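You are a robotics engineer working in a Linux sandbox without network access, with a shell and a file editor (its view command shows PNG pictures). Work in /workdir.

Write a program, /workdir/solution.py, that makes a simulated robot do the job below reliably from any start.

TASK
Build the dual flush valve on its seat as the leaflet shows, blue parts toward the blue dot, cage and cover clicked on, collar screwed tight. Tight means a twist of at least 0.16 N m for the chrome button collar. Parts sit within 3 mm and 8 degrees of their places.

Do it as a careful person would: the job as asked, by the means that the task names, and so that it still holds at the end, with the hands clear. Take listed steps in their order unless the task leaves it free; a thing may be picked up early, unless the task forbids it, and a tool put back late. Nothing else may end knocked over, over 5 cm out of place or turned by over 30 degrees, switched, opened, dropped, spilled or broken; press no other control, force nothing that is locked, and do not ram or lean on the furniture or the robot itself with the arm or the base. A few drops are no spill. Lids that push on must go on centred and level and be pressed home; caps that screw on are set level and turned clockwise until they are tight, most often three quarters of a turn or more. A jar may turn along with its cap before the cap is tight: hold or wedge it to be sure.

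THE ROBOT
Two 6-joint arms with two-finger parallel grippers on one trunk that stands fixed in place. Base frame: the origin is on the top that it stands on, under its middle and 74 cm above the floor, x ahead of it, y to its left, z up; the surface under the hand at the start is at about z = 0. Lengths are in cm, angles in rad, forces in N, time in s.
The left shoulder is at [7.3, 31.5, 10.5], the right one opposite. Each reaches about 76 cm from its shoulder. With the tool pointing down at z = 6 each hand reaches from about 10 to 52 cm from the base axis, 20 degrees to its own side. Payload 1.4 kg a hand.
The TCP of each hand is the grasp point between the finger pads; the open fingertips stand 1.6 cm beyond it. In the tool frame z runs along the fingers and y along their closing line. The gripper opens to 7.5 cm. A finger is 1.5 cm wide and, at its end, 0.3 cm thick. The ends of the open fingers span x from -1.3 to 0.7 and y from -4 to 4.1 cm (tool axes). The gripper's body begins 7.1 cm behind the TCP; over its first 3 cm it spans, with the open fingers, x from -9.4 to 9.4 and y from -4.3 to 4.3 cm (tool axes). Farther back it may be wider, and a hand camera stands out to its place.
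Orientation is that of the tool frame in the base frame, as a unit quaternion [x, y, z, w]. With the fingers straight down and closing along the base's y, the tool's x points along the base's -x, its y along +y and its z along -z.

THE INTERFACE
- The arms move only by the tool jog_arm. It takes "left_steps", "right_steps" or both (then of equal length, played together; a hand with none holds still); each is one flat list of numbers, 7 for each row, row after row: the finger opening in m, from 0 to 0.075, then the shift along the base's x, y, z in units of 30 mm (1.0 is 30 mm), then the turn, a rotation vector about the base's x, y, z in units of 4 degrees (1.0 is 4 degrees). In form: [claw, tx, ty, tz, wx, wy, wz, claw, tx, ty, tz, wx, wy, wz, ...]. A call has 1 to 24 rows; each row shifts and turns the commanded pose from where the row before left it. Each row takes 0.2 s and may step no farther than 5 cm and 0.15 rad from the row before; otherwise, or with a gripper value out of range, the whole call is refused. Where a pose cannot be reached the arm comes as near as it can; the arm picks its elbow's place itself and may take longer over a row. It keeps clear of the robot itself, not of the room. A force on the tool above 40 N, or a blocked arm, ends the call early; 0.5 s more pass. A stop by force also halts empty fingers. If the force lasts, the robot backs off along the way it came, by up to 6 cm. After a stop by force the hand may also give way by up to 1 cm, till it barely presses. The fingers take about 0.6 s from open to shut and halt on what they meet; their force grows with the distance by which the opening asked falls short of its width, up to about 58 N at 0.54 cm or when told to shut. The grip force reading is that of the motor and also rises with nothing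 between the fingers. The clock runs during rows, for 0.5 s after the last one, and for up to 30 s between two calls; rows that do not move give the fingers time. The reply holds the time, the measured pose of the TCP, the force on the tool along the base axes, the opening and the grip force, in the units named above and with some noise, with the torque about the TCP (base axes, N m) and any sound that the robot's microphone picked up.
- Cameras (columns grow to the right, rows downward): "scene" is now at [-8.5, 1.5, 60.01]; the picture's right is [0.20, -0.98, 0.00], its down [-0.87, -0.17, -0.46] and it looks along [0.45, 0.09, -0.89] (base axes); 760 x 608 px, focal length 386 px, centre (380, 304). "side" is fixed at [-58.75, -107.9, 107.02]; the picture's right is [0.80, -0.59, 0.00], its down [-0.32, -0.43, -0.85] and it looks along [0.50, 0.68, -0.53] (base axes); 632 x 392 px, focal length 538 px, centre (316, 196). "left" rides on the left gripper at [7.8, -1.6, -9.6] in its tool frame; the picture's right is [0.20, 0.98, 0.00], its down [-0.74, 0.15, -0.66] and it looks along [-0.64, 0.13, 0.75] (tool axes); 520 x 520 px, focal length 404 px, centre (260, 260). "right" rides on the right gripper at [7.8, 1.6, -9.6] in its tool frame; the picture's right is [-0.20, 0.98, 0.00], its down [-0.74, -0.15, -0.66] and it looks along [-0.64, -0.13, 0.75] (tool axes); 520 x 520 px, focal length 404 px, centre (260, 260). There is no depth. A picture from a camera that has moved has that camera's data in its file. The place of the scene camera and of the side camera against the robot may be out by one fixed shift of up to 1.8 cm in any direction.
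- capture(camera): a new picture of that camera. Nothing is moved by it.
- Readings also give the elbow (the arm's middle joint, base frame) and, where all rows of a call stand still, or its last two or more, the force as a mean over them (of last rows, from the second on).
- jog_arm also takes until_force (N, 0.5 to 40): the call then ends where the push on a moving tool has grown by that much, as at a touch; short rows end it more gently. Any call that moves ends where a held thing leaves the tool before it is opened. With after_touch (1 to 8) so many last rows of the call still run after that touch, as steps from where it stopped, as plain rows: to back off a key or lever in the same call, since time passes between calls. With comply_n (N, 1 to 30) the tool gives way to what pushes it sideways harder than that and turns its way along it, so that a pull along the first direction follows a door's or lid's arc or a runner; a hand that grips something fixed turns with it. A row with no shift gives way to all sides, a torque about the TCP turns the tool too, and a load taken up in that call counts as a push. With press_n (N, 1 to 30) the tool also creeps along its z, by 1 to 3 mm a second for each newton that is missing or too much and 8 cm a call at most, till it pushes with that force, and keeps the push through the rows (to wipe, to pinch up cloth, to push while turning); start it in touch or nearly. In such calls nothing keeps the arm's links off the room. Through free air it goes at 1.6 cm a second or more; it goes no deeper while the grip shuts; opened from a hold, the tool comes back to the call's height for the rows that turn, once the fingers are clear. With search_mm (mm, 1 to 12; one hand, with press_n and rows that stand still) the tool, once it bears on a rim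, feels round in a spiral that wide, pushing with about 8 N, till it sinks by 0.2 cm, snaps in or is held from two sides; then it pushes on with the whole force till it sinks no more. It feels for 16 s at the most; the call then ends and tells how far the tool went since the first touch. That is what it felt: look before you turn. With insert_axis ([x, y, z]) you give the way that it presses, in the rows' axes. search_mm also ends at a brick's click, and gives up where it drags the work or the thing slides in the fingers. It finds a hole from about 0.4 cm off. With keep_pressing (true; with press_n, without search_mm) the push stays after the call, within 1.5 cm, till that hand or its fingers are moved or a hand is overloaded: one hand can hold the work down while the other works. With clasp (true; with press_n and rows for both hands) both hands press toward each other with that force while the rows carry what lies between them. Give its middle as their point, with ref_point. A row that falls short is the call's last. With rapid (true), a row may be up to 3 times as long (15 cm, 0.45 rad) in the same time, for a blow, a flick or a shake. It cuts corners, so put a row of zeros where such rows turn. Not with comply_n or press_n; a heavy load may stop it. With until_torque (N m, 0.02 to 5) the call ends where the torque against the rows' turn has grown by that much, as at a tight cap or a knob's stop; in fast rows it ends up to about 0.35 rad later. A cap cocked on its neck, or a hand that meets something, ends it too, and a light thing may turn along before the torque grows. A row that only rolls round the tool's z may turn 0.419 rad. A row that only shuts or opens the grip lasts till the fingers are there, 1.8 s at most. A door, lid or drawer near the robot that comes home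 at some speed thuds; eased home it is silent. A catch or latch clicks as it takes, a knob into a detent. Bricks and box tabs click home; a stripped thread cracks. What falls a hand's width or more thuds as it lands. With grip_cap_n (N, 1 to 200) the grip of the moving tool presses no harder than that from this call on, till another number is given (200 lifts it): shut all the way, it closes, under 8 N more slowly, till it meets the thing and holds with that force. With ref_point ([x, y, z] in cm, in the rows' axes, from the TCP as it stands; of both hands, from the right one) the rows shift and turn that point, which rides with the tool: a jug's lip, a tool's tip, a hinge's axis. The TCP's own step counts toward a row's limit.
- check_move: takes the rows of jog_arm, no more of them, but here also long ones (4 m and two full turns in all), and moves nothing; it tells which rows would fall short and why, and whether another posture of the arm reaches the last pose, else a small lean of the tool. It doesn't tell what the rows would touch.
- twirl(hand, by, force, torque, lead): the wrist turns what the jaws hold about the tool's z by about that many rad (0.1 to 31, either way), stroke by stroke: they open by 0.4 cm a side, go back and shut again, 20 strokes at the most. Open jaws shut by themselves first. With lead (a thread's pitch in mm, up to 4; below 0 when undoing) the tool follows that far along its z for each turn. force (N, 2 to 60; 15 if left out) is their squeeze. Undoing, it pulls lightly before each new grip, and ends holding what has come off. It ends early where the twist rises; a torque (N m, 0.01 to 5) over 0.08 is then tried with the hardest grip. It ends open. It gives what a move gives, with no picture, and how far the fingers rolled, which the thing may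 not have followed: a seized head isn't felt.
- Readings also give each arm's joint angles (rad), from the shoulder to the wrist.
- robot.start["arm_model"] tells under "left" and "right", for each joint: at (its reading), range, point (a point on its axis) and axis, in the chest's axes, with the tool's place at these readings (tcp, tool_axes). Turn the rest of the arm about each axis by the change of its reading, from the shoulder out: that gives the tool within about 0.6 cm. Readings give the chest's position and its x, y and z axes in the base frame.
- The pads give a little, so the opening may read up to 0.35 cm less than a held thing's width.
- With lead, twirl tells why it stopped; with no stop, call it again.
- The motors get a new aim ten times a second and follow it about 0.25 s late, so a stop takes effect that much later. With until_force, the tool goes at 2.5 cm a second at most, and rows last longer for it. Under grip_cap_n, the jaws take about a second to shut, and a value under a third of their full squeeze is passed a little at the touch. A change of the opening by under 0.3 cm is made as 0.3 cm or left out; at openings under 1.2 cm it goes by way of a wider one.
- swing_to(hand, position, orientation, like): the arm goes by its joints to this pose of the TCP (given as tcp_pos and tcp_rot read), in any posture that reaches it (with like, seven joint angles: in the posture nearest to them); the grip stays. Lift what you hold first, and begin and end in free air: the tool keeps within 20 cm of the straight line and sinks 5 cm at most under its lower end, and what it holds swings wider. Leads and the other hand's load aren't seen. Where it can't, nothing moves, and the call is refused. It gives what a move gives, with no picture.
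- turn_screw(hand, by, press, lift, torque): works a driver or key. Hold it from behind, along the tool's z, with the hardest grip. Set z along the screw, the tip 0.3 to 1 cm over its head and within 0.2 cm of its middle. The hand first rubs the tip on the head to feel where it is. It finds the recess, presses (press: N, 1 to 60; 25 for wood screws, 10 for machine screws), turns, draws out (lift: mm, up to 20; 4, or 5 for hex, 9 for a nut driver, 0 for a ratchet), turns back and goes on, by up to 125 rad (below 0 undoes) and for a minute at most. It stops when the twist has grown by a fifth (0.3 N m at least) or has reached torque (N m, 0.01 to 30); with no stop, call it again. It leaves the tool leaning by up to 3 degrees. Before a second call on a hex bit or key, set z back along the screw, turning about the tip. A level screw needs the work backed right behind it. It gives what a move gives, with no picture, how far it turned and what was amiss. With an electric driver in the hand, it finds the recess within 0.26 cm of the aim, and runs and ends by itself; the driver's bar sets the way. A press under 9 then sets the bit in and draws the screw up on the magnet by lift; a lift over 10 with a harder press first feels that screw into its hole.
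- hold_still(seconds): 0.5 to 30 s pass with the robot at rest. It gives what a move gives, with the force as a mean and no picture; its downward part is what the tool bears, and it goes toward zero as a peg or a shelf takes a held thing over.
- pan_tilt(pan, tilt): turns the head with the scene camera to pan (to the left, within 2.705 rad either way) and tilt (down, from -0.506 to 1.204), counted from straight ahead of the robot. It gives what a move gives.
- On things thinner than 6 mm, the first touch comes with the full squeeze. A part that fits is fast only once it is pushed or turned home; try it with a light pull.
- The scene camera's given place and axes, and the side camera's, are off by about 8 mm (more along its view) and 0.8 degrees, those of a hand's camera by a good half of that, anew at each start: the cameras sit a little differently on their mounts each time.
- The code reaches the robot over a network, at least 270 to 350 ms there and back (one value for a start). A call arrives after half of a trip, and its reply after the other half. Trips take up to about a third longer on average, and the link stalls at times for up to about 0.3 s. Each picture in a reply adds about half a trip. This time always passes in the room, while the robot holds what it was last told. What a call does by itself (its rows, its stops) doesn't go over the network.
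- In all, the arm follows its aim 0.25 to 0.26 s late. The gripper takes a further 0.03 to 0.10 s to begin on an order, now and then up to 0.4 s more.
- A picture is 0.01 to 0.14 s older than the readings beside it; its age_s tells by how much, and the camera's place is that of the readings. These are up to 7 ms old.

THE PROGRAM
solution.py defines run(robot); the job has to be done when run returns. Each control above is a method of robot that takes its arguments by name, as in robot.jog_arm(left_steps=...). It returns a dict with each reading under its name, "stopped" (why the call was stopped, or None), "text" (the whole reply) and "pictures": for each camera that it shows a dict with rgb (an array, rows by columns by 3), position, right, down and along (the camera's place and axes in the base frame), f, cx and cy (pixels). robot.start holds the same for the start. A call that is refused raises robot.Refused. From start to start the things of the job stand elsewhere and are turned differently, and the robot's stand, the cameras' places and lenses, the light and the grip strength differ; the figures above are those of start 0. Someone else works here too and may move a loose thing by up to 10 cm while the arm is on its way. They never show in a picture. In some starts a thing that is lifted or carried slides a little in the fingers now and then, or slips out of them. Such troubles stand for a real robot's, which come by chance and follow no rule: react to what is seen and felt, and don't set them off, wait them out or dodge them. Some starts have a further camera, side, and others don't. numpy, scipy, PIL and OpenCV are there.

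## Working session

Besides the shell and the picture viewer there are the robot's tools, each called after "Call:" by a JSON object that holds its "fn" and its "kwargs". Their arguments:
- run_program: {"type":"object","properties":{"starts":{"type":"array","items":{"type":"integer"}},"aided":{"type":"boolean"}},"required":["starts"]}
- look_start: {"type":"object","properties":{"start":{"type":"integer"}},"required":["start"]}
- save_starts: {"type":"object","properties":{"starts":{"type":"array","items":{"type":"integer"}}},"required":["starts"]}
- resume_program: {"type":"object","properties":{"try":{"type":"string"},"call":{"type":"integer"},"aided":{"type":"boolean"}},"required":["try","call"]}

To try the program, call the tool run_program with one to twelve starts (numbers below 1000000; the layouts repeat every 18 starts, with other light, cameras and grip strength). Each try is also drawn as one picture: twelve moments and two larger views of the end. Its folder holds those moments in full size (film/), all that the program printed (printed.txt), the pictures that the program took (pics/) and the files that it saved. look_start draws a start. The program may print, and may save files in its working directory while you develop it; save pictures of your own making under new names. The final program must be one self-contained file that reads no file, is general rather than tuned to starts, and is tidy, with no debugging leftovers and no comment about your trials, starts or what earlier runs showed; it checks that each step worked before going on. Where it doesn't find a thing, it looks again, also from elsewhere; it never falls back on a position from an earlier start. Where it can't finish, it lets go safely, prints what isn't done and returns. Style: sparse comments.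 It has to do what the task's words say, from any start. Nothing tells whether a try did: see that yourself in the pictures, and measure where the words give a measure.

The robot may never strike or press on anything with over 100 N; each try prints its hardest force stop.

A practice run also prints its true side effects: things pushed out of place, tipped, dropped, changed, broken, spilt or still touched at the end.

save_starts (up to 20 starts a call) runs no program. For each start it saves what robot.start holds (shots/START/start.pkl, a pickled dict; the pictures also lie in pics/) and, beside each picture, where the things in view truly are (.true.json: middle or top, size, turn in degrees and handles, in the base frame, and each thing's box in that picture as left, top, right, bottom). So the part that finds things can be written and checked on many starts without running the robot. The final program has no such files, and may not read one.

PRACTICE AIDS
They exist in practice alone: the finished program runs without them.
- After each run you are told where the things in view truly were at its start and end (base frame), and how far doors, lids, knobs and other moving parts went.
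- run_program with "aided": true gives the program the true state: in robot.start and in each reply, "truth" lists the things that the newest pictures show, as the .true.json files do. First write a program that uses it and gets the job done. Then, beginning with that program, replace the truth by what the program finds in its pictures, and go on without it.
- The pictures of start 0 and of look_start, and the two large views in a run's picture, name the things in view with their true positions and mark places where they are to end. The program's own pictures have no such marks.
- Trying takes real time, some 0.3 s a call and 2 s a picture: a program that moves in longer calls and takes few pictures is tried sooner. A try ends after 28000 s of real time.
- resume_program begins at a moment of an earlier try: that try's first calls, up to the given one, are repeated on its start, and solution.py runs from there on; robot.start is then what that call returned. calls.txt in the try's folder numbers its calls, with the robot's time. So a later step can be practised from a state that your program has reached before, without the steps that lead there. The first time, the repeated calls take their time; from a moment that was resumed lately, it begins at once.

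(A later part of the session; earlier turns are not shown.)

```bash
cd /workdir && cat src/i_look.py src/j_plan.py
```

```text
# ---------------------------------------------------------------- looking

class Lookout(World):
    """Finds things with the head's camera and measures them with the hands' cameras."""

    def __init__(self, robot):
        self.leaflet = Thing("leaflet", leaflet_shape(), WHITE, 1)
        self.seat = Thing("seat", seat_shape(), WOOD, 1)
        self.stand = Thing("rod stand", stand_shape(), WOOD, 2)
        self.parts = valve_parts(self.seat)
        self.loose = [self.stand, Thing("nest", nest_shape(), WOOD, 4)] + self.parts
        super().__init__(robot, [self.leaflet, self.seat] + self.loose)
        self.head_error = None

    def built(self, *but):
        return [self.seat] + [part for part in self.parts if part.fitted and part not in but]

    def head_view(self, pan):
        self.robot.pan_tilt(pan=float(pan), tilt=1.03)
        view = View(self.robot.capture(camera="scene")["pictures"]["scene"])
        view.balls = np.vstack([POST[:-5]] + [np.vstack([robot_balls(a, a.q), base_balls(a.side)]) for a in self.arms])
        view.balls[:, 3] += 0.8
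        if self.head_error is not None:
            given, bodies = view.T, self.standing()
            tie = Tie(view, spread(1.2, 0.8))
            view.T = nudge(given, self.head_error)
            turn_view(view, self.seat, bodies, 18)
            share, amount = fit([(view, self.seat)], bodies, [view], [tie], (4, 3, 2))[0][0].support()
            if share > 0.4 and amount > 30:
                self.head_error = gap(given, view.T)
            view.T = nudge(given, self.head_error)
        return view

    def hand_view(self, arm):
        view, other = arm.picture(), self.other(arm)
        view.balls = np.vstack([robot_balls(other, other.q)[:-16], POST, base_balls(-1), base_balls(1)])
        view.screens.append((other.fingers().shape, inv(view.T) @ other.T))
        return view

    def viewpoints(self, arm, point, distances, tilts, above=80):
        """Joint angles and camera poses that show point above the fingers, with room to spare."""
        radial = np.arctan2(point[1] + 30 * arm.side, point[0] - 6)
        d, heading, tilt = (g.ravel() for g in np.meshgrid(distances, np.arange(-105, 106, 15) * DEG, np.array(tilts) * DEG))
        T = tool_pose((0, 0, 0), radial + heading, tilt)
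        in_tool = move(arm.mount, np.outer(d, unit([0, -above, 404])))
        T[:, :3, 3] = point - (T[:, :3, :3] @ in_tool[..., None])[..., 0]
        q = inverse(arm.side, T)
        k = np.flatnonzero((margin(q) > 0.15) & (T[:, 2, 3] > 10.5))
        k = k[self.room(arm, q[k], 7.5) > 1.5] if len(k) else k
        return q[k], T[k] @ arm.mount

    def views_around(self, near):
        """Ever more thorough looks over the table: from the head with the arms out of the way, then from the hands."""
        ahead = np.arctan2(near[1], near[0] + 14)
        for heading, pans in ((100, (ahead, ahead + 0.6, ahead - 0.6)), (140, (0.6, -0.6)), (20, (0.9, -0.9))):
            for arm in self.arms:
                self.park(arm, heading)
            for pan in pans:
                yield self.head_view(pan)
        spots = [np.array([x, y, 0.0]) for x in (10, 27, 44) for y in range(-60, 61, 20)]
        for spot in sorted([near * [1, 1, 0]] + spots, key=lambda p: norm(p - near)):
            arm = self.arms[int(spot[1] < 0)]
            q, _ = self.viewpoints(arm, spot, (26, 32), (-10, 0, 10, 20))
            if len(q):
                self.go(arm, q[np.abs(q[:, 4:] - (PI / 2, 0)).sum(1).argmin()])
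                yield self.hand_view(arm)

    def candidates(self, view, thing, bodies, near=None):
        found = find(view, thing, bodies, near)
        if thing.name.endswith("rod") and self.stand.T is not None:
            found = [(score, T) for score, T in found if T[2, 2] < 0.5 or not self.at_stand(T)]
            give = spread((0.1, 0.1, 0.03), (2, 2, 1))
            found += [track(view, thing.shape, self.stand.T @ shift(x, 0, 0.6), bodies, give, 3) for x in (-2.1, 2.1)]
        return sorted(found, key=lambda m: -m[0])

    def at_stand(self, T):
        return self.stand.T is not None and (np.abs(move(inv(self.stand.T), T[:3, 3])[:2]) < (4.2, 2.2)).all()

    def search(self, things, near, looks=40, sure=0.55):
        """Looks for things whose places are not known, till each is found or there is nowhere left to look from."""
        found, scores = [], {}
        for count, view in enumerate(self.views_around(near), 1):
            for thing in things:
                if scores.get(thing, 0) < sure:
                    bodies = [t for t in self.standing(thing) if scores.get(t, 1) > 0.42]
                    found += [(score, thing, T) for score, T in self.candidates(view, thing, bodies) if score > 0.25
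                              and all(norm(move(T, thing.shape.middle) - p) > 2 for p in thing.not_at)]
                    scores = self.assign(things, found)
            worst = min(scores.get(thing, 0) for thing in things)
            note("search", low={t.name: round(float(scores.get(t, 0)), 2) for t in things if scores.get(t, 0) < sure})
            if worst > (sure if count < 3 else 0.42 if count < 5 else 0.3) or count >= looks:
                break

    def assign(self, things, found):
        """Gives each thing its best place that no better match has taken."""
        scores, taken = {}, []
        for thing in things:
            thing.T = None
        for score, thing, T in sorted(found, key=lambda m: -m[0]):
            middle = move(T, thing.shape.middle)
            if thing.T is None and all(norm(middle - p) > 0.5 * (r + thing.shape.radius) or t is self.stand for t, p, r in taken):
                thing.T, thing.doubt, scores[thing] = T, 0.5, score
                taken.append((thing, middle, thing.shape.radius))
        return scores

    def survey(self):
        view = View(self.robot.start["pictures"]["scene"])
        self.leaflet.T, self.leaflet.doubt = find_leaflet(view, self.leaflet, [])[1], 1.5
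        ahead = self.leaflet.T[:3, 3] - [28, 0, 0]
        self.search([self.seat], ahead, sure=0.45)
        if self.seat.T is None:
            raise Trouble("the seat was not found")
        self.calibrate()
        self.seat.doubt, self.head_error = 0.0, np.zeros(6)
        for arm in self.arms:
            self.park(arm)
        score, T = find_leaflet(self.head_view(np.arctan2(ahead[1], 70)), self.leaflet, [self.seat])
        if score > 0.4:
            self.leaflet.T, self.leaflet.doubt = T, 0.7
        self.search(self.loose, self.seat.T[:3, 3], looks=7)
        self.robot.pan_tilt(pan=float(np.arctan2(self.seat.T[1, 3], self.seat.T[0, 3] + 14)), tilt=1.03)

    def calibrate(self):
        """Finds where the hands' cameras sit, the joints' zero errors and the seat's place, from pictures of the seat."""
        shots, mounts = [], {}
        for arm in self.arms:
            arm.jaws(7.5)
            q, _ = self.viewpoints(arm, self.seat.T[:3, 3] + UP, (23, 28, 34), (-10, 0, 10, 20, 30))
            chosen = [q[np.abs(q - np.median(q, 0)).sum(1).argmin()]]
            for _ in range(4):
                chosen.append(q[np.linalg.norm((q[:, None] - chosen) * [2, 1.5, 1.5, 1, 1.5, 0.7], axis=2).min(1).argmax()])
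            views, fits = [], []
            for goal in sorted(chosen, key=lambda c: c[0]):
                self.go(arm, goal)
                views.append(self.hand_view(arm))
                fits.append(gap(arm.given_mount, mount_from_fingers(views[-1], arm.fingers().shape, arm.given_mount)))
            mounts[arm] = nudge(arm.given_mount, np.median(fits, 0))
            shots += views
            self.park(arm)

        def model(x):
            for arm, own in zip(self.arms, x[3:].reshape(2, -1) * doubts):
                arm.zero_error, arm.mount = own[:6] + 1.7 * (1 - GEARING), pose(rot(own[6:9])) @ mounts[arm]
                foot = shift(6, -30 * arm.side)
                arm.footing = foot @ pose(rot([*own[9:11], 0]), own[11:]) @ inv(foot)
            self.seat.T = pose(rz(x[2]), (x[0], x[1], 0))
            for view in shots:
                view.T = view.arm.true_pose(view.joints) @ view.arm.mount

        def misfit(x):
            model(x)
            misses = [gap(self.seat.T, view.T @ seen) / spread(0.08, 0.2) for view, seen in sightings]
            return np.concatenate(misses + [x[3:]])

        doubts = np.r_[0.025, 0.02, 0.025, 0.04, 0.03, 0.06, 0.007, 0.007, 0.007, 0.015, 0.015, 0.4, 0.4, 0.3]
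        x = np.r_[self.seat.T[:2, 3], yaw_of(self.seat.T), 0 * doubts, 0 * doubts]
        for rough in (True, False):
            model(x)
            sightings = []
            for view in shots:
                view.screens[0] = (view.screens[0][0], inv(view.arm.mount))
                guesses = [self.seat.T] + [T for _, T in find(view, self.seat, [], self.seat.T[:3, 3])[:rough]]
                best = 0.4, None
                for T in guesses:
                    body = Body(self.seat.shape, T)
                    shift_body(view, body, [body], 40 if rough else 12)
                    edges, _ = fit([(view, body)], [body], [body], [Tie(body, spread(2, 4))], (14, 10, 6, 4, 2.5)[2 - 2 * rough:])
                    best = max(best, (edges[0].support()[0], body.T), key=lambda b: b[0])
                if best[1] is not None:
                    sightings.append((view, inv(view.T) @ best[1]))
            if any(sum(view.arm is arm for view, _ in sightings) < 2 for arm in self.arms):
                raise Trouble("the hands' cameras did not make out the seat")
            x = least_squares(misfit, x, loss="soft_l1", f_scale=2.0, x_scale=np.r_[1, 1, 0.02, np.ones(len(x) - 3)]).x
        model(x)
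        for arm in self.arms:
            arm.target = arm.q
        note("calibrated", doubts=doubts, x=x, misfit=misfit(x), shots=shots, sightings=sightings)

    def inspect(self, arm, part):
        """Measures a loose part from close by; it loses its place if it is not to be seen."""
        view, near = self.hand_view(arm), part.middle()
        if self.at_stand(part.T):
            score, T = track(view, self.stand.shape, self.stand.T, self.standing(self.stand), spread((1, 1, 0.4), (1, 1, 4)), 30)
            if score > 0.3:
                for thing in self.standing(self.stand):
                    if self.at_stand(thing.T):
                        thing.T, thing.doubt = T @ inv(self.stand.T) @ thing.T, 0.1
                self.stand.T, self.stand.doubt = T, 0.05
        bodies = self.standing(part)
        found = self.candidates(view, part, bodies, near)
        if not found or found[0][0] < 0.45:
            found.append(track(view, part.shape, part.T, bodies, spread((0.6, 0.6, 0.4), 3), 25))
        score, T = max(found, key=lambda m: m[0])
        note("inspect", part=part, score=score, T=T, view=view, bodies=bodies)
        if score < 0.33:
            part.lose(near)
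            part.not_at.append(near)
            raise Trouble(f"the {part.name} is not where it was seen")
        part.T, part.doubt = part.spun_like(T, part.T), 0.1

    def watch(self, worker, point, sweep):
        """Brings the other arm's camera to look at point from the side, clear of the worker's joint angles sweep."""
        arm = self.other(worker)
        q, cameras = self.viewpoints(arm, point, (22, 25, 28, 32, 37), (5, 15, 25, 35), above=50)
        taken = robot_balls(worker, sweep).reshape(-1, 4)
        sights = unit(point - cameras[:, :3, 3])
        own = unit(point - (worker.T @ worker.mount)[:3, 3])
        cost = (3 * (sights @ own) ** 2 + 4 * (sights[:, 2] + 0.45) ** 2 + 0.3 * np.abs(q - arm.target).max(1)
                + np.linalg.norm(point - cameras[:, :3, 3], axis=1) / 12)
        for k in np.argsort(cost)[:120]:
            line = beads(cameras[k, :3, 3], point - 3 * sights[k], 1.0, 12)
            if ball_gaps(robot_balls(arm, q[k], 7.5), taken) > 4.5 and ball_gaps(line, robot_balls(worker, worker.q)[:-16]) > 0.5:
                way = self.route(arm, q[k])
                if way is not None:
                    arm.swing(way)
                    return [arm]
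        if ball_gaps(robot_balls(arm, arm.q), taken) < 4.5:
            self.park(arm)
        return []

    def valve_views(self, arms, part):
        """New pictures, with the cameras' poses fitted to what is built of the valve."""
        views = [self.hand_view(arm) for arm in arms]
        built, bodies = self.built(part), self.standing(part) + [part]
        ties = [Tie(view, spread(0.3, 0.4)) for view in views]
        for view, tie in zip(views, ties):
            fit([(view, thing) for thing in built], bodies, [view], [tie], (8, 4))
        return views, ties, built, bodies

    def sight_held(self, arm, watchers):
        """Measures how the arm holds its part; gives the shift from the valve's frame to the frame the arm moves in."""
        part = arm.held
        part.T = arm.T @ arm.grip
        views, ties, built, bodies = self.valve_views([arm] + watchers, part)
        part.T = views[0].T @ inv(arm.mount) @ arm.grip
        ties.append(Tie(part, spread((0.4, 0.15, 0.4), (1.5, 6, 1.5)), base=views[0], handle=inv(arm.grip)))
        shift_body(views[0], part, bodies, 16)
        fit([(views[0], part)], bodies, [part], ties[-1:], (8, 5))
        edges, _ = fit([(view, thing) for view in views for thing in built + [part]], bodies, views + [part], ties, (5, 3, 2))
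        tool = views[0].T @ inv(arm.mount)
        note("held", part=part, edges=edges, views=views, moved=gap(arm.grip, inv(tool) @ part.T), local=gap(tool, arm.T))
        arm.grip = inv(tool) @ part.T
        return arm.T @ inv(tool)

    def sight_placed(self, arms, part):
        """Measures where a part that was let go sits on the valve; gives how well the pictures show it there."""
        views, ties, built, bodies = self.valve_views(arms, part)
        ties.append(Tie(part, spread(0.3, 3)))
        edges, _ = fit([(view, thing) for view in views for thing in built + [part]], bodies, views + [part], ties, (8, 5, 3, 2))
        note("placed", part=part, edges=edges, views=views)
        support = np.array([e.support() for e in edges if e.body is part])
        return support[:, 0] @ support[:, 1] / (support[:, 1].sum() + 1e-6)
# ---------------------------------------------------------------- planning grasps

LOOK, HOVER, REGRASP, PITCH = 6.0, 0.7, 5.0, 0.2
HEIGHTS = np.array([0, 0.15, 0.3, 0.6, 0.9, 1.3, 1.8, 2.5, 3.5, 5, 7])


def opening_for(width):
    return np.minimum(width + 2.2, 7.3)


@lru_cache(maxsize=None)
def grasps(part):
    """Tool poses in the part's frame, what speaks against each, and in which of its rests each can be taken."""
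    headings = [0] if part.turns == 0 else range(0, 360, 15 if part.across else 90)
    tilts = np.r_[-175:-30:10, -30:40:5, 45:185:10] * DEG
    heading, tilt, hold, depth = (g.ravel() for g in np.meshgrid(np.array(headings) * DEG, tilts, part.holds, (0.4, 1.0)))
    by_corners = (part.across is None) & (np.abs(np.cos(heading)) > 0.7)
    G = tool_pose(np.c_[np.where(by_corners, 0.25, part.shape.middle[0]), 0 * hold, hold], heading, tilt)
    G = G @ shift(-0.05 - 0.3 * np.sin(2 * tilt) * (depth < 0.5), 0, depth - 1.72)
    cost = 0.4 * (depth < 0.5) + 0.25 * np.array([part.holds.index(h) for h in hold]) + 1.5 * by_corners
    usable = np.zeros((len(part.rests), len(G)), bool)
    for width in np.unique(part.widths(G)):
        k = np.flatnonzero(part.widths(G) == width)
        for opening, back in ((width + 0.7, 0), (opening_for(width), 1), (opening_for(width), 2.5)):
            balls = carry_balls(G[k] @ shift(z=-back), np.vstack([finger_balls(opening), palm_balls(1, opening)]))
            room = part.shape.distance(balls[..., :3].reshape(-1, 3)).reshape(len(k), -1) - balls[..., 3]
            k = k[room.min(1) > 0.05]
        hand = np.vstack([finger_balls(width + 0.7), palm_balls(1, width), palm_balls(-1, width)])
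        for i, rest in enumerate(part.rests):
            for spin in part.alike()[::6] if part.turns == 0 else [np.eye(4)]:
                T = rest @ spin @ G[k]
                balls = carry_balls(T, hand)
                usable[i, k] |= (np.abs(T[:, 2, 1]) < 0.05) & (T[:, 2, 2] < -0.45) & ((balls[..., 2] - balls[..., 3]).min(1) > 0.1)
    k = usable.any(0)
    return G[k], cost[k], usable[:, k]


def strain(q):
    """What speaks against working at joint angles q; infinite where a joint is too near its end."""
    m = margin(q)
    return np.where(m > 0.11, 4 * np.maximum(0.3 - m, 0) + 0.5 * (q[..., 4] - PI / 2) ** 2 + 0.05 * q[..., 5] ** 2, np.inf)


class Planner(Lookout):
    """Chooses the hand and the grasp for a part, and where to set it down in between if no single grasp will do."""

    def rooms(self, arm, part, q, openings):
        """The room around the arm, but for the part, at joint angles q (m x n x 6) with jaws this wide open (n)."""
        room = np.zeros(q.shape[:2])
        for opening in np.unique(openings):
            room[:, openings == opening] = [self.room(arm, step[openings == opening], opening, [part]) for step in q]
        return room

    def table_costs(self, arm, part, poses, G, exact):
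        """For each pose of the part (n) and grasp (m), the cost of taking it or setting it down, and the best spin."""
        spins = part.alike()
        T = poses[:, None, None] @ spins[None, :, None] @ G
        cost = np.full(T.shape[:3], np.inf)
        k = np.nonzero((np.abs(T[..., 2, 1]) < 0.12) & (T[..., 2, 2] < -0.43))
        T = T[k]
        q = inverse(arm.side, np.array([T, T @ shift(z=-LOOK), shift(z=3) @ T, T @ shift(z=-2.5)][:4 if exact else 2]))
        c = strain(q).max(0) + (np.arccos(-T[:, 2, 2].clip(-1, 1)) / 0.8) ** 2
        ok = np.flatnonzero(c < np.inf)
        if exact and len(ok):
            room = self.rooms(arm, part, q[:, ok], opening_for(part.widths(G[k[2][ok]]))).min(0)
            c[ok] += np.where(room > 0.08, 2 * np.maximum(0.6 - room, 0), np.inf)
        cost[k] = c
        return cost.min(1), spins[cost.argmin(1)]

    def release_costs(self, arm, part, T, least):
        """For tool poses T at the part's home (n), what speaks against letting go at each of HEIGHTS (m x n)."""
        heights = HEIGHTS[HEIGHTS < part.clear]
        room = self.rooms(arm, part, inverse(arm.side, shift(z=heights)[:, None] @ T), part.widths(inv(part.home()) @ T) + 0.7)
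        room = np.minimum.accumulate(room[::-1])[::-1]
        allowed = (room > least) & (heights <= (0 if part.push or part.name == "collar" else part.entry - 0.25))[:, None]
        return np.where(allowed, 2 * np.maximum(0.4 - room, 0) + 4 * heights[:, None] / (part.entry + 0.5), np.inf)

    def release_height(self, arm, home):
        """How high above home the held part must be let go for the fingers to keep clear of the valve."""
        for least in (0.1, 0.0, -0.15):
            costs = self.release_costs(arm, arm.held, (home @ inv(arm.grip))[None], least)[:, 0]
            if costs.min() < np.inf:
                return HEIGHTS[costs.argmin()]
        raise Trouble(f"the {arm.held.name} sits badly in the fingers")

    def goal_costs(self, arm, part, G, push):
        """For each grasp, the cost of fitting the part, and its best spin."""
        spins = part.alike()
        T = (part.home() @ spins[:, None] @ G).reshape(-1, 4, 4)
        q = inverse(arm.side, shift(z=np.linspace(0, max(part.clear + HOVER, 3), 4))[:, None] @ T)
        lean = np.arccos(-T[:, 2, 2].clip(-1, 1))
        cost = strain(q).max(0) + ((lean - 0.15) / 0.42) ** 2 + 3 * np.maximum(T[:, 2, 0], 0)
        cost[(lean > 0.95) | (margin(q[0] + windup(arm.side, q[0], push * 1.3)) < 0.08)] = np.inf
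        ok = np.flatnonzero(cost < np.inf)
        if len(ok):
            cost[ok] += self.release_costs(arm, part, T[ok], 0.1).min(0)
        cost = cost.reshape(len(spins), -1)
        strokes = 12 / np.maximum(np.isfinite(cost).sum(0), 1) * (part.name == "collar")
        return cost.min(0) + strokes, spins[cost.argmin(0)]

    def free_spots(self, part, count):
        """Places on the table with room around them, spread out."""
        x, y = (g.ravel() for g in np.meshgrid(np.arange(12, 47, 2.0), np.arange(-46, 47, 2.0)))
        spots = np.c_[x, y + self.seat.T[1, 3], 0 * x]
        room = np.linalg.norm(spots[:, None, :2] - [(0, 0), (6, 30), (6, -30)], axis=2).min(1) - 12
        for thing in self.standing(part):
            room = np.minimum(room, thing.shape.distance(move(inv(thing.T), spots + 0.3 * UP)) - 5 * (thing is self.leaflet))
        room[np.linalg.norm(spots[:, None, :2] - [(6, 30), (6, -30)], axis=2).min(1) > 47] = 0
        chosen = []
        while len(chosen) < count and room.max() > part.shape.radius + 1:
            chosen.append(spots[np.minimum(room, part.shape.radius + 8).argmax()])
            room[np.linalg.norm(spots - chosen[-1], axis=1) < 9] = 0
        return chosen

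    def stops(self, part, count=14):
        """Poses on the table at which the part may be set down, with the index of each one's rest."""
        poses = [(pose(rz(yaw), spot) @ rest, i) for spot in self.free_spots(part, count) for i, rest in enumerate(part.rests)
                 for yaw in (np.arange(24) * 15 * DEG if part.turns or i else [0])]
        return np.array([T for T, _ in poses]).reshape(-1, 4, 4), np.array([i for _, i in poses], int)

    def plan(self, part):
        """The next move: arm, the part's pose now, grasp, the pose to carry it to, and whether that is its home."""
        G, own, usable = grasps(part)
        takes, spins = (np.array(a)[:, 0] for a in zip(*(self.table_costs(arm, part, part.T[None], G, True) for arm in self.arms)))
        homes, home_spins = (np.array(a) for a in zip(*(self.goal_costs(arm, part, G, part.push) for arm in self.arms)))
        takes = takes + own + self.dislike(part, spins, G)
        a, g = np.unravel_index((takes + homes).argmin(), takes.shape)
        direct = self.arms[a], part.T @ spins[a, g], G[g], part.goal @ home_spins[a, g], True
        if takes[a, g] + homes[a, g] < takes.min() + homes.min() + REGRASP:
            note("plan", part=part, cost=(takes[a, g], homes[a, g]), G=G[g], arm=self.arms[a])
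            return direct
        poses, rests = self.stops(part)
        stop = np.full((len(poses), 2, len(G)), np.inf, np.float32)
        stop_spins = {}

        def weigh(rows, exact):
            k = np.flatnonzero(usable[rests[rows[0]]])
            for i, arm in enumerate(self.arms):
                stop[rows[:, None], i, k], spin = self.table_costs(arm, part, poses[rows], G[k], exact)
                if exact:
                    stop_spins[rows[0], i] = dict(zip(k, spin[0]))

        for rest in np.unique(rests):
            for rows in np.array_split(np.flatnonzero(rests == rest), 14):
                if len(rows):
                    weigh(rows, False)
        for _ in range(40 if len(poses) else 0):
            onward = homes
            for _ in range(3):
                from_stop = (stop + own + onward).min((1, 2)) + REGRASP
                onward = np.minimum(homes, (stop + from_stop[:, None, None]).min(0))
            a, g = np.unravel_index((takes + onward).argmin(), takes.shape)
            if takes[a, g] + onward[a, g] == np.inf:
                break
            chain_of, holding = [], (a, g)
            while onward[holding] < homes[holding] and len(chain_of) < 4:
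                chain_of.append((stop[(slice(None), *holding)] + from_stop).argmin())
                holding = np.unravel_index((stop[chain_of[-1]] + own + onward).argmin(), takes.shape)
            if not chain_of:
                return direct
            unsure = [p for p in chain_of if (p, 0) not in stop_spins]
            if not unsure:
                note("plan", part=part, cost=(takes[a, g], onward[a, g]), G=G[g], arm=self.arms[a], chain=poses[chain_of])
                return self.arms[a], part.T @ spins[a, g], G[g], poses[chain_of[0]] @ stop_spins[chain_of[0], a][g], False
            weigh(np.array(unsure[:1]), True)
        if (takes + homes).min() < np.inf:
            return direct
        raise Trouble(f"no grasp brings the {part.name} to its place")

    def dislike(self, part, spins, G):
        """A cost for grasps like those that have failed on this part."""
        R = (part.T @ spins @ G)[..., :3, :3]
        cost = np.zeros(R.shape[:2])
        for arm, failed in part.failed:
            a = self.arms.index(arm)
            cost[a] += 3 * np.exp(-((R[a] - failed[:3, :3]) ** 2).sum((1, 2)) / 0.3)
        return cost
```

```bash
cd /workdir && cat src/k_job.py dev/debug.py dev/lib.py dev/replay.py dev/t19.py dev/lg.sh; cat /tmp/x1.py
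```

```text
# ---------------------------------------------------------------- the job

class Job(Planner):
    def pick(self, part):
        """Takes the part; gives the arm, the pose to carry it to, and whether that is its home."""
        for _ in range(4):
            arm, T, G, goal, final = self.plan(part)
            part.T = T
            arm.span = float(part.widths(G))
            arm.opening = opening_for(arm.span)
            self.go(arm, inverse(arm.side, T @ G @ shift(z=-LOOK)))
            self.inspect(arm, part)
            moved = gap(T, part.T)
            if norm(moved[:3]) < 1.5 and norm(moved[3:]) < 10 * DEG:
                break
        else:
            raise Trouble(f"the {part.name} does not stay in one place")
        part.failed.append((arm, part.T @ G))
        arm.reach(part.T @ G)
        arm.jaws(0, part.squeeze)
        note("gripped", arm=arm)
        if abs(arm.width - arm.span + 0.1) > 0.35:
            arm.jaws(opening_for(arm.span))
            arm.slide(arm.aimed @ shift(z=-LOOK))
            raise Trouble(f"the jaws did not close on the {part.name}")
        arm.held, arm.grip = part, inv(arm.T) @ part.T
        arm.grip[1, 3] -= move(arm.grip, move(G, (0, 0, 1.0)))[1]
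        arm.slide(shift(z=3) @ arm.aimed, 0.6)
        return arm, goal, final

    def set_down(self, arm, T):
        part = arm.held
        self.go(arm, inverse(arm.side, shift(z=3) @ T @ inv(arm.grip)))
        self.sight_in_hand(arm)
        arm.slide(shift(z=2.8) @ T @ inv(arm.grip))
        arm.slide(shift(z=1.5) @ T @ inv(arm.grip), 0.5)
        arm.sink(2.6, force=2)
        part.failed = []
        note("set down", arm=arm, miss=gap(T, arm.T @ arm.grip))
        part.T, part.doubt = part.at_rest(arm.T @ arm.grip), 0.2
        arm.jaws(arm.span + 0.9)
        arm.held = None
        arm.slide(arm.aimed @ shift(z=-1))
        arm.opening = opening_for(arm.span)
        arm.slide(arm.aimed @ shift(z=1 - LOOK))

    def sight_in_hand(self, arm):
        view, part = self.hand_view(arm), arm.held
        part.T = arm.T @ arm.grip
        bodies = self.standing() + [part]
        tie = Tie(part, spread((0.4, 0.15, 0.4), (1.5, 6, 1.5)), handle=inv(arm.grip))
        shift_body(view, part, bodies, 16)
        edges, _ = fit([(view, part)], bodies, [part], [tie], (10, 6, 4, 2.5))
        note("held", part=part, edges=edges, views=[view], moved=gap(arm.grip, inv(arm.T) @ part.T), local=np.zeros(6))
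        arm.grip = inv(arm.T) @ part.T

    def line_up(self, arm, watchers, home, height, within):
        """Holds the part over its home at about this height; gives the true height and the way down."""
        part = arm.held
        for attempt in range(5):
            local = self.sight_held(arm, watchers)
            goal = (part.spun_like(home, part.T) if part.turns == 0 else home) @ shift(z=height)
            note("hover", part=part, off=gap(goal, part.T))
            if attempt == 4 or attempt and part.misses_by(part.T, goal) < within * (1.2 + 0.15 * attempt):
                return move(inv(home), part.T[:3, 3])[2], -(local @ home)[:3, 2]
            arm.settle(local @ goal, within)

    def screw(self, arm, down):
        """Turns the collar clockwise, stroke by stroke, in a grip that slips before the cage can be levered off."""
        part, first = arm.held, arm.T
        axis, wide = pose(turn_onto(UP, -down), (first @ arm.grip)[:3, 3]), arm.span + 1.4

        def joints(angle, turned):
            return inverse(arm.side, axis @ pose(rz(angle)) @ shift(z=-PITCH * turned / (2 * PI)) @ inv(axis) @ first)

        arm.jaws(wide)
        arm.held = None
        self.park(self.other(arm))
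        angles = np.arange(-90, 91, 3) * DEG
        q = joints(angles, 5 * PI)
        blocked = angles[(margin(q) < 0.08) | (self.room(arm, q, wide, [part], other=True) < 0.15)]
        low, high = blocked[blocked < 0].max(initial=-PI / 2) + 3 * DEG, blocked[blocked > 0].min(initial=PI / 2) - 3 * DEG
        at, turned, twists = 0.0, 0.0, []
        while len(twists) < 5:
            if turned > 10 * PI or high - low < 15 * DEG:
                raise Trouble("the collar does not turn tight")
            arm.jaws(wide)
            arm.swing(list(joints(np.linspace(at, high, 4)[1:], turned)))
            arm.jaws(0, 10)
            at = high
            while at > low + DEG and len(twists) < 5:
                arm.squeeze = 14 if twists else 10
                by = np.arange(1.5 * DEG, min(at - low + DEG, (7 if twists else 25) * DEG), 1.5 * DEG)
                arm.follow(joints(at - by, turned + by), force=3)
                at, turned = at - by[-1], turned + by[-1]
                twists = twists + [arm.torque[2]] if np.mean(twists[-2:] + [arm.torque[2]]) > 0.17 else []
                note("turn", arm=arm, turned=round(turned / DEG), miss=gap(arm.aimed, arm.T))
            arm.target = arm.q
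            arm.press(0)

    def click(self, arm, needed):
        """Presses ever harder till this many catches are shut."""
        for force in (8, 14, 20, 26, 32, 37):
            if self.robot.clicks < needed:
                arm.press(force)
                note("pressed", arm=arm, force=force, miss=gap(arm.aimed, arm.T))

    def insert(self, arm, goal, watchers):
        """Lowers the held part into its place till the fingers must let go; gives the height left and the way down."""
        part = arm.held
        home, hover = part.base.T @ goal, part.entry + HOVER
        if part.clear > part.entry:
            height, down = self.line_up(arm, watchers, home, part.clear + HOVER, 0.15)
            arm.sink(height - hover - 0.4, down)
        for attempt in range(3):
            height, down = self.line_up(arm, watchers, home, hover, 0.06)
            release = self.release_height(arm, part.spun_like(home, part.T))
            enough = max(release + 0.2, 0.75 if part.name == "collar" else 0.5)
            height -= arm.sink(height - release + 0.4 * (release == 0), down)
            if height > enough:
                height -= arm.sink(1.0, down, force=5, search_mm=3)
            note("sunk", arm=arm, height=round(float(height), 2), release=float(release))
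            if height < enough:
                return height, down
            arm.press(0)
            arm.slide(shift(z=hover - height) @ arm.aimed, 0.5, free=True)
        raise Trouble(f"the {part.name} does not go into its place")

    def fit_part(self, arm, goal):
        part = arm.held
        home = part.base.T @ goal
        sweep = inverse(arm.side, home @ shift(z=np.linspace(part.clear + HOVER, 0, 3)) @ inv(arm.grip))
        self.go(arm, sweep[0])
        watchers = self.watch(arm, move(home, UP * (part.entry + part.clear) / 2.5), sweep)
        height, down = self.insert(arm, goal, watchers)
        if part.push:
            self.click(arm, self.catches() + 1)
        arm.press(0)
        part.T, part.doubt = home, 0.0
        if part.name == "collar":
            self.screw(arm, down)
            watchers = []
        arm.jaws(arm.span + 0.7)
        arm.held = None
        arm.slide(shift(z=max(part.entry + HOVER, 2.5) - height) @ arm.aimed, free=True)
        self.verify([arm] + watchers, part)

    def catches(self):
        return sum(part.fitted and part.push > 0 for part in self.parts)

    def verify(self, arms, part):
        """Looks whether the part that was let go sits in its place."""
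        seen = self.sight_placed(arms, part)
        off = gap(part.spun_like(part.home(), part.T), part.T)
        note("result", part=part, off=off)
        if seen < 0.25:
            part.lose(part.home()[:3, 3], fell=True)
            raise Trouble(f"the {part.name} is not on the valve")
        if norm(off[:2]) > 0.28 or abs(off[2]) > 0.22 or norm(off[3:]) > 7 * DEG:
            raise Trouble(f"the {part.name} does not sit right")
        part.T, part.fitted = part.spun_like(part.T, part.home()), True

    def click_again(self):
        """Presses the valve down by its topmost firm part if a catch is open."""
        for _ in range(3):
            if self.robot.clicks >= self.catches():
                return
            part = [p for p in self.parts if p.fitted and (p.push or p.name == "collar")][-1]
            G = grasps(part)[0]
            costs, spins = (np.array(a) for a in zip(*(self.goal_costs(arm, part, G, 26) for arm in self.arms)))
            a, g = np.unravel_index(costs.argmin(), costs.shape)
            arm, tool = self.arms[a], part.home() @ spins[a, g] @ G[g]
            arm.opening = part.across + 1.3
            self.go(arm, inverse(arm.side, shift(z=3) @ tool))
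            arm.slide(tool, 0.5, free=True)
            arm.jaws(0, 40)
            arm.target = arm.q
            self.click(arm, self.catches())
            arm.press(0)
            arm.jaws(part.across + 1.3)
            arm.slide(shift(z=3) @ arm.aimed, free=True)
        if self.robot.clicks < self.catches():
            raise Trouble("the cage and cover are not both clicked on")

    def put_away(self, arm):
        """Sets the held part down on the table."""
        part = arm.held
        poses = self.stops(part)[0]
        costs, spins = self.table_costs(arm, part, poses, inv(arm.grip)[None], False)
        for k in np.argsort(costs[:, 0])[:30]:
            cost, spin = self.table_costs(arm, part, poses[k:k + 1], inv(arm.grip)[None], True)
            if cost[0, 0] < np.inf:
                return self.set_down(arm, poses[k] @ spin[0, 0])
        raise Trouble(f"no place to set the {part.name} down")

    def free_hands(self):
        """Backs both hands away from whatever they touch and empties them."""
        for arm in self.arms:
            for _ in range(3):
                try:
                    if not arm.held:
                        arm.jaws(max(arm.opening, arm.width + 0.7))
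                    over = arm.held.clear + HOVER - move(inv(arm.held.home()), (arm.T @ arm.grip)[:3, 3]) if arm.held else None
                    if arm.held and norm((arm.held.clear + HOVER - over)[:2]) < 3:
                        arm.slide(shift(z=max(over[2], 0)) @ arm.aimed, 0.6, free=True)
                    elif self.room(arm, arm.target[None], arm.width)[0] < 1.5:
                        arm.slide(shift(z=3) @ arm.aimed, 0.6, free=True)
                    if arm.held:
                        self.put_away(arm)
                    break
                except Trouble as trouble:
                    print(f"While freeing the {arm.name} hand: {trouble}")

    def build(self, part):
        """Works on the part till it is fitted, starting afresh after each mishap."""
        mishaps = 0
        for _ in range(16):
            try:
                if part.T is None:
                    self.search([part], self.seat.T[:3, 3] if part.last_seen is None else part.last_seen)
                if part.T is None:
                    mishaps += 2
                    raise Trouble(f"the {part.name} was not found")
                if not part.fitted:
                    arm, goal, final = self.pick(part)
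                    self.fit_part(arm, goal) if final else self.set_down(arm, goal)
                if part.fitted:
                    return self.click_again()
            except Trouble as trouble:
                print(f"Trying again: {trouble}")
                note("trouble", what=str(trouble))
                self.free_hands()
                mishaps += 1
                if mishaps > 7:
                    break
        raise Trouble(f"gave up on the {part.name}")


def run(robot):
    job = Job(robot)
    try:
        job.survey()
        for part in job.parts:
            note("begin", job=job, part=part)
            job.build(part)
    except Trouble as trouble:
        print(f"Stopped: {trouble}. Not done: {', '.join(p.name for p in job.parts if not p.fitted) or 'the last check'}.")


# ================================================================ development only
import os, pickle, time, traceback
np.set_printoptions(precision=2, suppress=True, linewidth=200)
DEV = dict(n=0, calls=0, log=open("log.txt", "w"), t0=time.time(), job=None, truth={})
RESUME = None
STOP = None
FORGET = None


def say(*a):
    print(f"[{DEV['calls']}]", *a, file=DEV["log"], flush=True)


def six(d):
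    return "[" + " ".join(f"{x * 10:.1f}" for x in d[:3]) + "mm " + " ".join(f"{x / DEG:.1f}" for x in d[3:]) + "deg]"


def overlay(view, edges):
    im = cv2.resize(view.rgb[:int(view.size[1]), :, ::-1], None, fx=1.5, fy=1.5, interpolation=cv2.INTER_CUBIC)
    for e in edges:
        if e.view is view and len(e.local):
            px = view.project(move(e.body.T, e.local))
            ok = (e.score * np.exp(-0.5 * e.misses() ** 2)).max(1) > 0.25 if hasattr(e, "score") else np.ones(len(px), bool)
            for p, o in zip(px, ok):
                q = ((p + 0.5) * 1.5 - 0.5) * 16
                cv2.circle(im, (int(q[0]), int(q[1])), 14, (255, 0, 255) if o else (0, 255, 255), -1, cv2.LINE_AA, 4)
    return im


def save(tag, views, edges):
    name = f"o{DEV['calls']:04d}_{tag.replace(' ', '_')}.jpg"
    cv2.imwrite(name, np.hstack([overlay(v, edges) for v in views]), [cv2.IMWRITE_JPEG_QUALITY, 80])


def state_of(job):
    arms = [{k: v for k, v in vars(a).items() if k not in ("robot", "held")} | {"held": a.held and a.held.name} for a in job.arms]
    things = {t.name: {k: v for k, v in vars(t).items() if k in ("T", "doubt", "fitted", "not_at", "last_seen", "odds")} for t in job.things}
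    return dict(arms=arms, things=things, head_error=job.head_error, clicks=job.robot.clicks)


def restore(job, s):
    names = {t.name: t for t in job.things}
    for t in job.things:
        vars(t).update(s["things"][t.name])
    for a, d in zip(job.arms, s["arms"]):
        vars(a).update(d)
        a.held = names.get(d["held"])
    job.head_error = s["head_error"]
    job.robot.clicks = s.get("clicks", sum(p.fitted and p.push > 0 for p in job.parts))
    for p in job.parts:
        if FORGET and FORGET in p.name: p.T = None
        if p.fitted:
            p.T = p.spun_like(p.T, p.home())


def checkpoint(tag=""):
    if DEV["job"] is not None:
        DEV.setdefault("states", {})[DEV["calls"]] = pickle.dumps(state_of(DEV["job"]))


def note(tag, **k):
    part, arm = k.get("part"), k.get("arm")
    name = part.name if part else ""
    if tag == "calibrated":
        m = k["misfit"][:6 * len(k["sightings"])].reshape(-1, 6) * spread(0.08, 0.2)
        say(tag, len(k["sightings"]), "seat", k["x"][:3], (k["x"][3:].reshape(2, -1) * k["doubts"] * np.r_[[1e3] * 11, 10, 10, 10]).round().astype(int).tolist(), "rms", six(np.sqrt((m ** 2).mean(0))))
    elif tag == "begin":
        if part.fitted:
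            return
        say("=====", name, f"{time.time() - DEV['t0']:.0f}s")
        checkpoint()
        if STOP and name == STOP:
            raise SystemExit
    elif tag == "plan":
        G = k["G"]
        say(tag, name, arm.name, "cost %.1f+%.1f" % k["cost"], "tilt %.0f" % (np.arctan2(-G[2, 0], -G[2, 2]) / DEG), "tcp z %.2f" % G[2, 3], "at", part.T[:3, 3],
            k.get("release", ""), [(T[:2, 3].round(), round(T[2, 2], 1)) for T in k.get("chain", [])])
    elif tag == "inspect":
        b = Body(part.shape, k["T"])
        e = Edges(k["view"], b, k["bodies"] + [b])
        if len(e.local) > 3:
            e.search(2)
        say(tag, name, "score %.2f" % k["score"], "edges %.2f %.0f" % (e.support() if len(e.local) > 3 else (0, 0)), "moved", six(gap(part.T, part.spun_like(k["T"], part.T))), "z %.2f" % k["T"][2, 3])
        save("inspect " + name, [k["view"]], [e])
    elif tag in ("held", "placed"):
        sup = lambda f: " ".join("%.2f/%.0f" % e.support() for e in k["edges"] if f(e) and len(e.local) > 3)
        say(tag, name, "own", sup(lambda e: e.body is part), "base", sup(lambda e: e.body is part.base), *(("grip", six(k["moved"]), "local", six(k["local"])) if tag == "held" else ()))
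        save(tag + " " + name, k["views"], k["edges"])
    elif tag in ("hover", "result"):
        say("  " + tag, name, six(k["off"]))
    elif arm is not None:
        say("  " + tag, {a: b for a, b in k.items() if a not in ("arm", "miss", "part")}, six(k["miss"]) if "miss" in k else "", "F", arm.force, "M", arm.torque, "w", arm.width)
    else:
        say(tag, k)


class Spy:
    def __init__(self, robot):
        self.inner, self.start, self.Refused = robot, robot.start, robot.Refused

    def __getattr__(self, name):
        def call(**k):
            reply = getattr(self.inner, name)(**k)
            DEV["calls"] += 1
            if name == "jog_arm":
                DEV.setdefault("jogs", []).append((DEV["calls"], k, {a: b for a, b in reply.items() if a != "pictures"}))
            extra = [l for l in reply["text"].split("\n") if not l.startswith(("left_", "right_", "clock", "chest", "head pan", "left joints", "right joints"))]
            if name == "jog_arm" and (reply["stopped"] or any(w in reply["text"].lower() for w in ("reach", "heard"))):
                say("   REPLY", reply["stopped"], extra)
            for t in reply.get("truth") or []:
                DEV["truth"][t["name"]] = t
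            return reply
        return call


real_run, real_init, real_survey = run, Job.__init__, Job.survey


def dev_init(self, robot):
    if RESUME:
        robot.start = pickle.load(open(f"/workdir/runs/{RESUME[0]}/start.pkl", "rb"))
    pickle.dump(robot.start, open("start.pkl", "wb"))
    real_init(self, robot)
    DEV["job"] = self


def dev_survey(self):
    if RESUME:
        restore(self, pickle.loads(pickle.load(open(f"/workdir/runs/{RESUME[0]}/states.pkl", "rb"))[RESUME[1]]))
        DEV["calls"] = RESUME[1]
    else:
        real_survey(self)
        say("found", {t.name: None if t.T is None else t.middle()[:2].round(1).tolist() for t in self.things})
        DEV["found"] = 1


Job.__init__, Job.survey = dev_init, dev_survey


def run(robot):
    try:
        real_run(Spy(robot))
    except SystemExit:
        checkpoint()
    except Exception:
        say("\n".join(l for l in traceback.format_exc().splitlines() if not l.strip().startswith(("~", "^")))[-900:])
        print(traceback.format_exc().splitlines()[-1])
    finally:
        say("end", f"{time.time() - DEV['t0']:.0f}s")
        pickle.dump(DEV.get("states", {}), open("states.pkl", "wb"))
        pickle.dump(DEV.get("jogs", []), open("jogs.pkl", "wb"))
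import pickle,glob,json,time,sys,os
os.environ['OPENBLAS_NUM_THREADS']='1'
for f in sorted(glob.glob('/workdir/src/*.py')): exec(compile(open(f).read(),f,'exec'))
exec(open('/workdir/dev/models.py').read())
from mont import mont
np.set_printoptions(precision=2,suppress=True,linewidth=170)
def draw(view,found,scale=2,box=None,col=None):
    pts=np.vstack([e.view.project(move(e.body.T,e.local)) for e in found if e.view is view]+[np.zeros((0,2))])
    if box is None:
        lo=np.maximum(pts.min(0)-15,0).astype(int); hi=np.minimum(pts.max(0)+15,view.size).astype(int)
    else: lo,hi=np.array(box[:2]),np.array(box[2:])
    im=cv2.resize(view.rgb[lo[1]:hi[1],lo[0]:hi[0],::-1],None,fx=scale,fy=scale,interpolation=cv2.INTER_CUBIC)
    for e in found:
        if e.view is not view or not len(e.local): continue
        px=e.view.project(move(e.body.T,e.local))
        ok=(e.score*np.exp(-0.5*(e.misses()/1.0)**2)).max(1)>0.25 if hasattr(e,'score') else np.ones(len(px),bool)
        for p,o in zip(px,ok):
            q=((p-lo+0.5)*scale-0.5)*16; cv2.circle(im,(int(q[0]),int(q[1])),20,(255,0,255) if o else (0,255,255),-1,cv2.LINE_AA,4)
    return im
def aim(v,b,bodies,reach=45,step=1.5):
    e=Edges(v,b,bodies)
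    if len(e.local)<10: return 0
    d,sc=e.best_shift(reach,step)
    c=move(b.T,b.shape.middle); v.T=pose(turn_onto(v.rays(v.project(c)+d),unit(c-v.T[:3,3]))@v.T[:3,:3],v.T[:3,3])
    return sc
def ba(make,p,items,fixed=(),reaches=(8,6,4,3,2.5,2),extra=(),sp=0.3):
    """items: (view, body, ties, other bodies); views are free"""
    keys=[k for k in p if k not in fixed]; p0=dict(p); n=len(keys)
    for reach in reaches:
        sh=make(p); sh2=[make({**p,k:p[k]+1e-5}) for k in keys]
        data=[]
        for v,b,ties,others in items:
            b.shape=sh; e=Edges(v,b,[b]+others)
            if len(e.local)<10: continue
            e.search(reach); eye=move(inv(b.T),v.T[:3,3]); base=sh.edges(eye)[0]
            D=[]
            for s2 in sh2:
                q=s2.edges(eye)[0]
                D.append((q[e.index]-base[e.index])/1e-5 if q.shape==base.shape else np.zeros_like(e.local))
            data.append((e,np.stack(D,-1),ties))
        for blur in np.maximum(reach*np.array([0.6,0.45,0.33,0.25,0.25]),0.6):
            S=np.eye(n)/sp**2; gs=np.array([(p[k]-p0[k])/sp**2 for k in keys]); back=[]
            for e,D,ties in data:
                miss,w=e.matched(blur); w=np.sqrt(w)/max(1,blur); Jb,Jv=e.slopes()
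                Jp=np.einsum('ni,nik->nk',Jb[:,:3]@e.body.T[:3,:3],D)*w[:,None]; Jv=Jv*w[:,None]; r=-miss*w
                A=Jv.T@Jv; ga=Jv.T@r
                for t in ties:
                    er,sl=t.linear(); J=sl[id(e.view)]; A+=J.T@J; ga+=J.T@er
                B=Jv.T@Jp; Ai=np.linalg.inv(A)
                S+=Jp.T@Jp-B.T@Ai@B; gs+=Jp.T@r-B.T@Ai@ga; back.append((Ai,B,ga))
            dp=-np.linalg.solve(S,gs)
            for k,x in zip(keys,dp): p[k]+=x
            for (e,D,_),(Ai,B,ga) in zip(data,back):
                e.view.T=nudge(e.view.T,-Ai@(ga+B@dp)); e.local=e.local+D@dp
    sd=np.sqrt(np.diag(np.linalg.inv(S)))
    print(' '.join(f"{k}={p[k]:.3f}" + (f"(±{s:.2f})" if s>0.015 else '') for k,s in zip(keys,sd)))
    print('support',np.array([e.support()[0] for e,_,_ in data]))
    return [e for e,_,_ in data]

SH={'washer':ring(RED,1.1,2.4,1.0,0.1,0.1).done(),'tube':tube_shape(),'cage':cage_shape(),'blue float':ring(BLUE,.34,1.8,4.2,.2,.15).done(.25),'green float':ring(GREEN,.34,1.5,2.6,.2,.15).done(.25),'cover':cover_shape(),'collar':collar_shape(),'blue rod':rod_shape(BLUE),'green rod':rod_shape(GREEN),'blue button':button_shape(BLUE),'green button':button_shape(GREEN),'leaflet':leaflet_shape()}
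def short(n):
    w=n.split(); return w[0]+' '+w[-1] if w[0] in('blue','green') else w[-1]
def truth_pose(t):
    n=short(t['name']); R=rz(t['yaw']*DEG); c=np.array([0,0,t['size'][2]/2])
    if n=='cage' and t['tilt']>45: R=R@rz(PI)@rx(-95*DEG)
    if n=='leaflet': R=R@rz(PI/2)
    if 'button' in n: c[0]=1.05
    return pose(R,t['centre']-R@c)
def start_truth(k):
    out={}
    for f in glob.glob(f'/workdir/shots/{k}/pics/000_*.true.json'):
        t=json.load(open(f)); t=t if isinstance(t,list) else t['things']
        for x in t: out[short(x['name'])]=truth_pose(x)
    return out
DBG=False
def note(tag,**k): pass
"""Offline: restore a job state and serve stored pictures."""
exec(open('/workdir/dev/lib.py').read())
from PIL import Image
def load_pic(path):
    d=json.load(open(path[:-4]+'.json')); d['rgb']=np.array(Image.open(path).convert('RGB')); return d
class Fake:
    def __init__(s,run): s.run=run; s.start=pickle.load(open(f'/workdir/runs/{run}/start.pkl','rb')); s.queue=[]
    def capture(s,camera):
        f=s.queue.pop(0); assert camera in f,(f,camera); return {'pictures':{camera:load_pic(f)}}
def restored(run,call=None):
    st=pickle.load(open(f'/workdir/runs/{run}/states.pkl','rb')); s=pickle.loads(st[call or max(st)])
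    r=Fake(run); job=Job(r); names={t.name:t for t in job.things}
    for t in job.things: vars(t).update(s['things'][t.name])
    for a,d in zip(job.arms,s['arms']): vars(a).update(d); a.held=names.get(d['held'])
    job.head_error=s['head_error']; return job,r
from lib import *
import lib
class R:
    def __init__(s,st): s.start=st
def world(k):
    st=pickle.load(open(f'../shots/{k}/start.pkl','rb')); w=Planner(R(st)); v=View(st['pictures']['scene']); tr=start_truth(k)
    w.leaflet.T=find_leaflet(v,w.leaflet,[])[1]; w.leaflet.doubt=0.7
    for t in [w.seat]+w.loose[:2]:
        t.T=find(v,t,w.standing())[0][1]
    for p in w.parts:
        n=short(p.name)
        if 'rod' in n:
            sg=np.sign(w.stand.T[1,0])*(1 if 'blue' in n else -1); p.T=w.stand.T@shift(2.1*sg,0,0.6)
        else: p.T=p.at_rest(tr[n]); p.doubt=0.5
    return w
def show(tag,**k):
    if tag=='plan':
        G=k['G']; print(f"{k['part'].name[:1]+k['part'].name[-3:]}:{k['arm'].name[0]} {k['cost'][0]:.1f}+{k['cost'][1]:.1f} t{np.arctan2(-G[2,0],-G[2,2])/DEG:.0f}",end='')
        print("" if 'chain' not in k else f" via{len(k['chain'])}",end=' | ')
lib.note=show
if __name__=='__main__':
  for k in map(int,sys.argv[1:]):
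    w=world(k); t0=time.time(); print(k,w.seat.T[:2,3].round(),end=' ')
    if k==int(sys.argv[1]): print([len(grasps(p)[0]) for p in w.parts])
    for p in w.parts:
        try:
            for i in range(6):
                arm,T,G,dest,rel=w.plan(p)
                if rel: break
                p.T=dest
        except Trouble as e: print('TROUBLE',e,end=' | ')
        p.T=p.home(); p.fitted=True; p.doubt=0
    print('%.0fs'%(time.time()-t0))
#!/bin/bash
# lg.sh run [from call]
grep -v "settle\|\] search" /workdir/runs/$1/log.txt | awk -v c=${2:-0} '{n=$1; gsub(/[][]/,"",n); if (n+0>=c || $1 !~ /^\[/) print}' | sed "s/np.float64//g; s/array//g; s/ M \[[^]]*\]//; s/, 'text': None//" | cut -c1-${3:-230}
def real_run(robot):
    job = Job(robot)
    arm = job.arms[0]
    rng = np.random.default_rng(1)
    out = []
    while len(out) < 900:
        if rng.random() < 0.7:
            r, a = rng.uniform(7, 22), rng.uniform(-130, 130) * DEG
            p = np.array([6 + r * np.cos(a), 30 + r * np.sin(a), rng.uniform(1.5, 9)])
        else:
            p = np.array([rng.uniform(-2, 16), rng.uniform(-8, 16), rng.uniform(1.5, 9)]); a = np.arctan2(p[1] - 30, p[0] - 6)
        T = tool_pose(p, a + rng.uniform(-2.2, 2.2), rng.uniform(-55, 55) * DEG)
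        q = inverse(arm.side, T)
        if margin(q) < 0.08:
            continue
        bulk = robot_balls(arm, q, 7.5)
        d = min(ball_gaps(bulk[14:], base_balls(arm.side)), ball_gaps(bulk, POST))
        if not -2 < d < 6:
            continue
        q0 = inverse(arm.side, arm.reading)
        mid = np.r_[q[0], 0.1, 1.4, 1.3, q[4:]]
        path = np.vstack([np.linspace(q0, mid, 5)[1:], np.linspace(mid, q, 7)[1:]])
        poses = [arm.reading] + list(forward(arm.side, path))
        rows = [np.r_[0.075, gap(A, B)[:3] / 3, gap(A, B)[3:] / (4 * DEG)] for A, B in zip(poses, poses[1:])]
        try:
            text = robot.check_move(left_steps=np.concatenate(rows).tolist())["text"]
        except Exception as e:
            text = "REFUSED " + str(e)
        out.append((q, text))
    pickle.dump(out, open("probe.pkl", "wb"))
```

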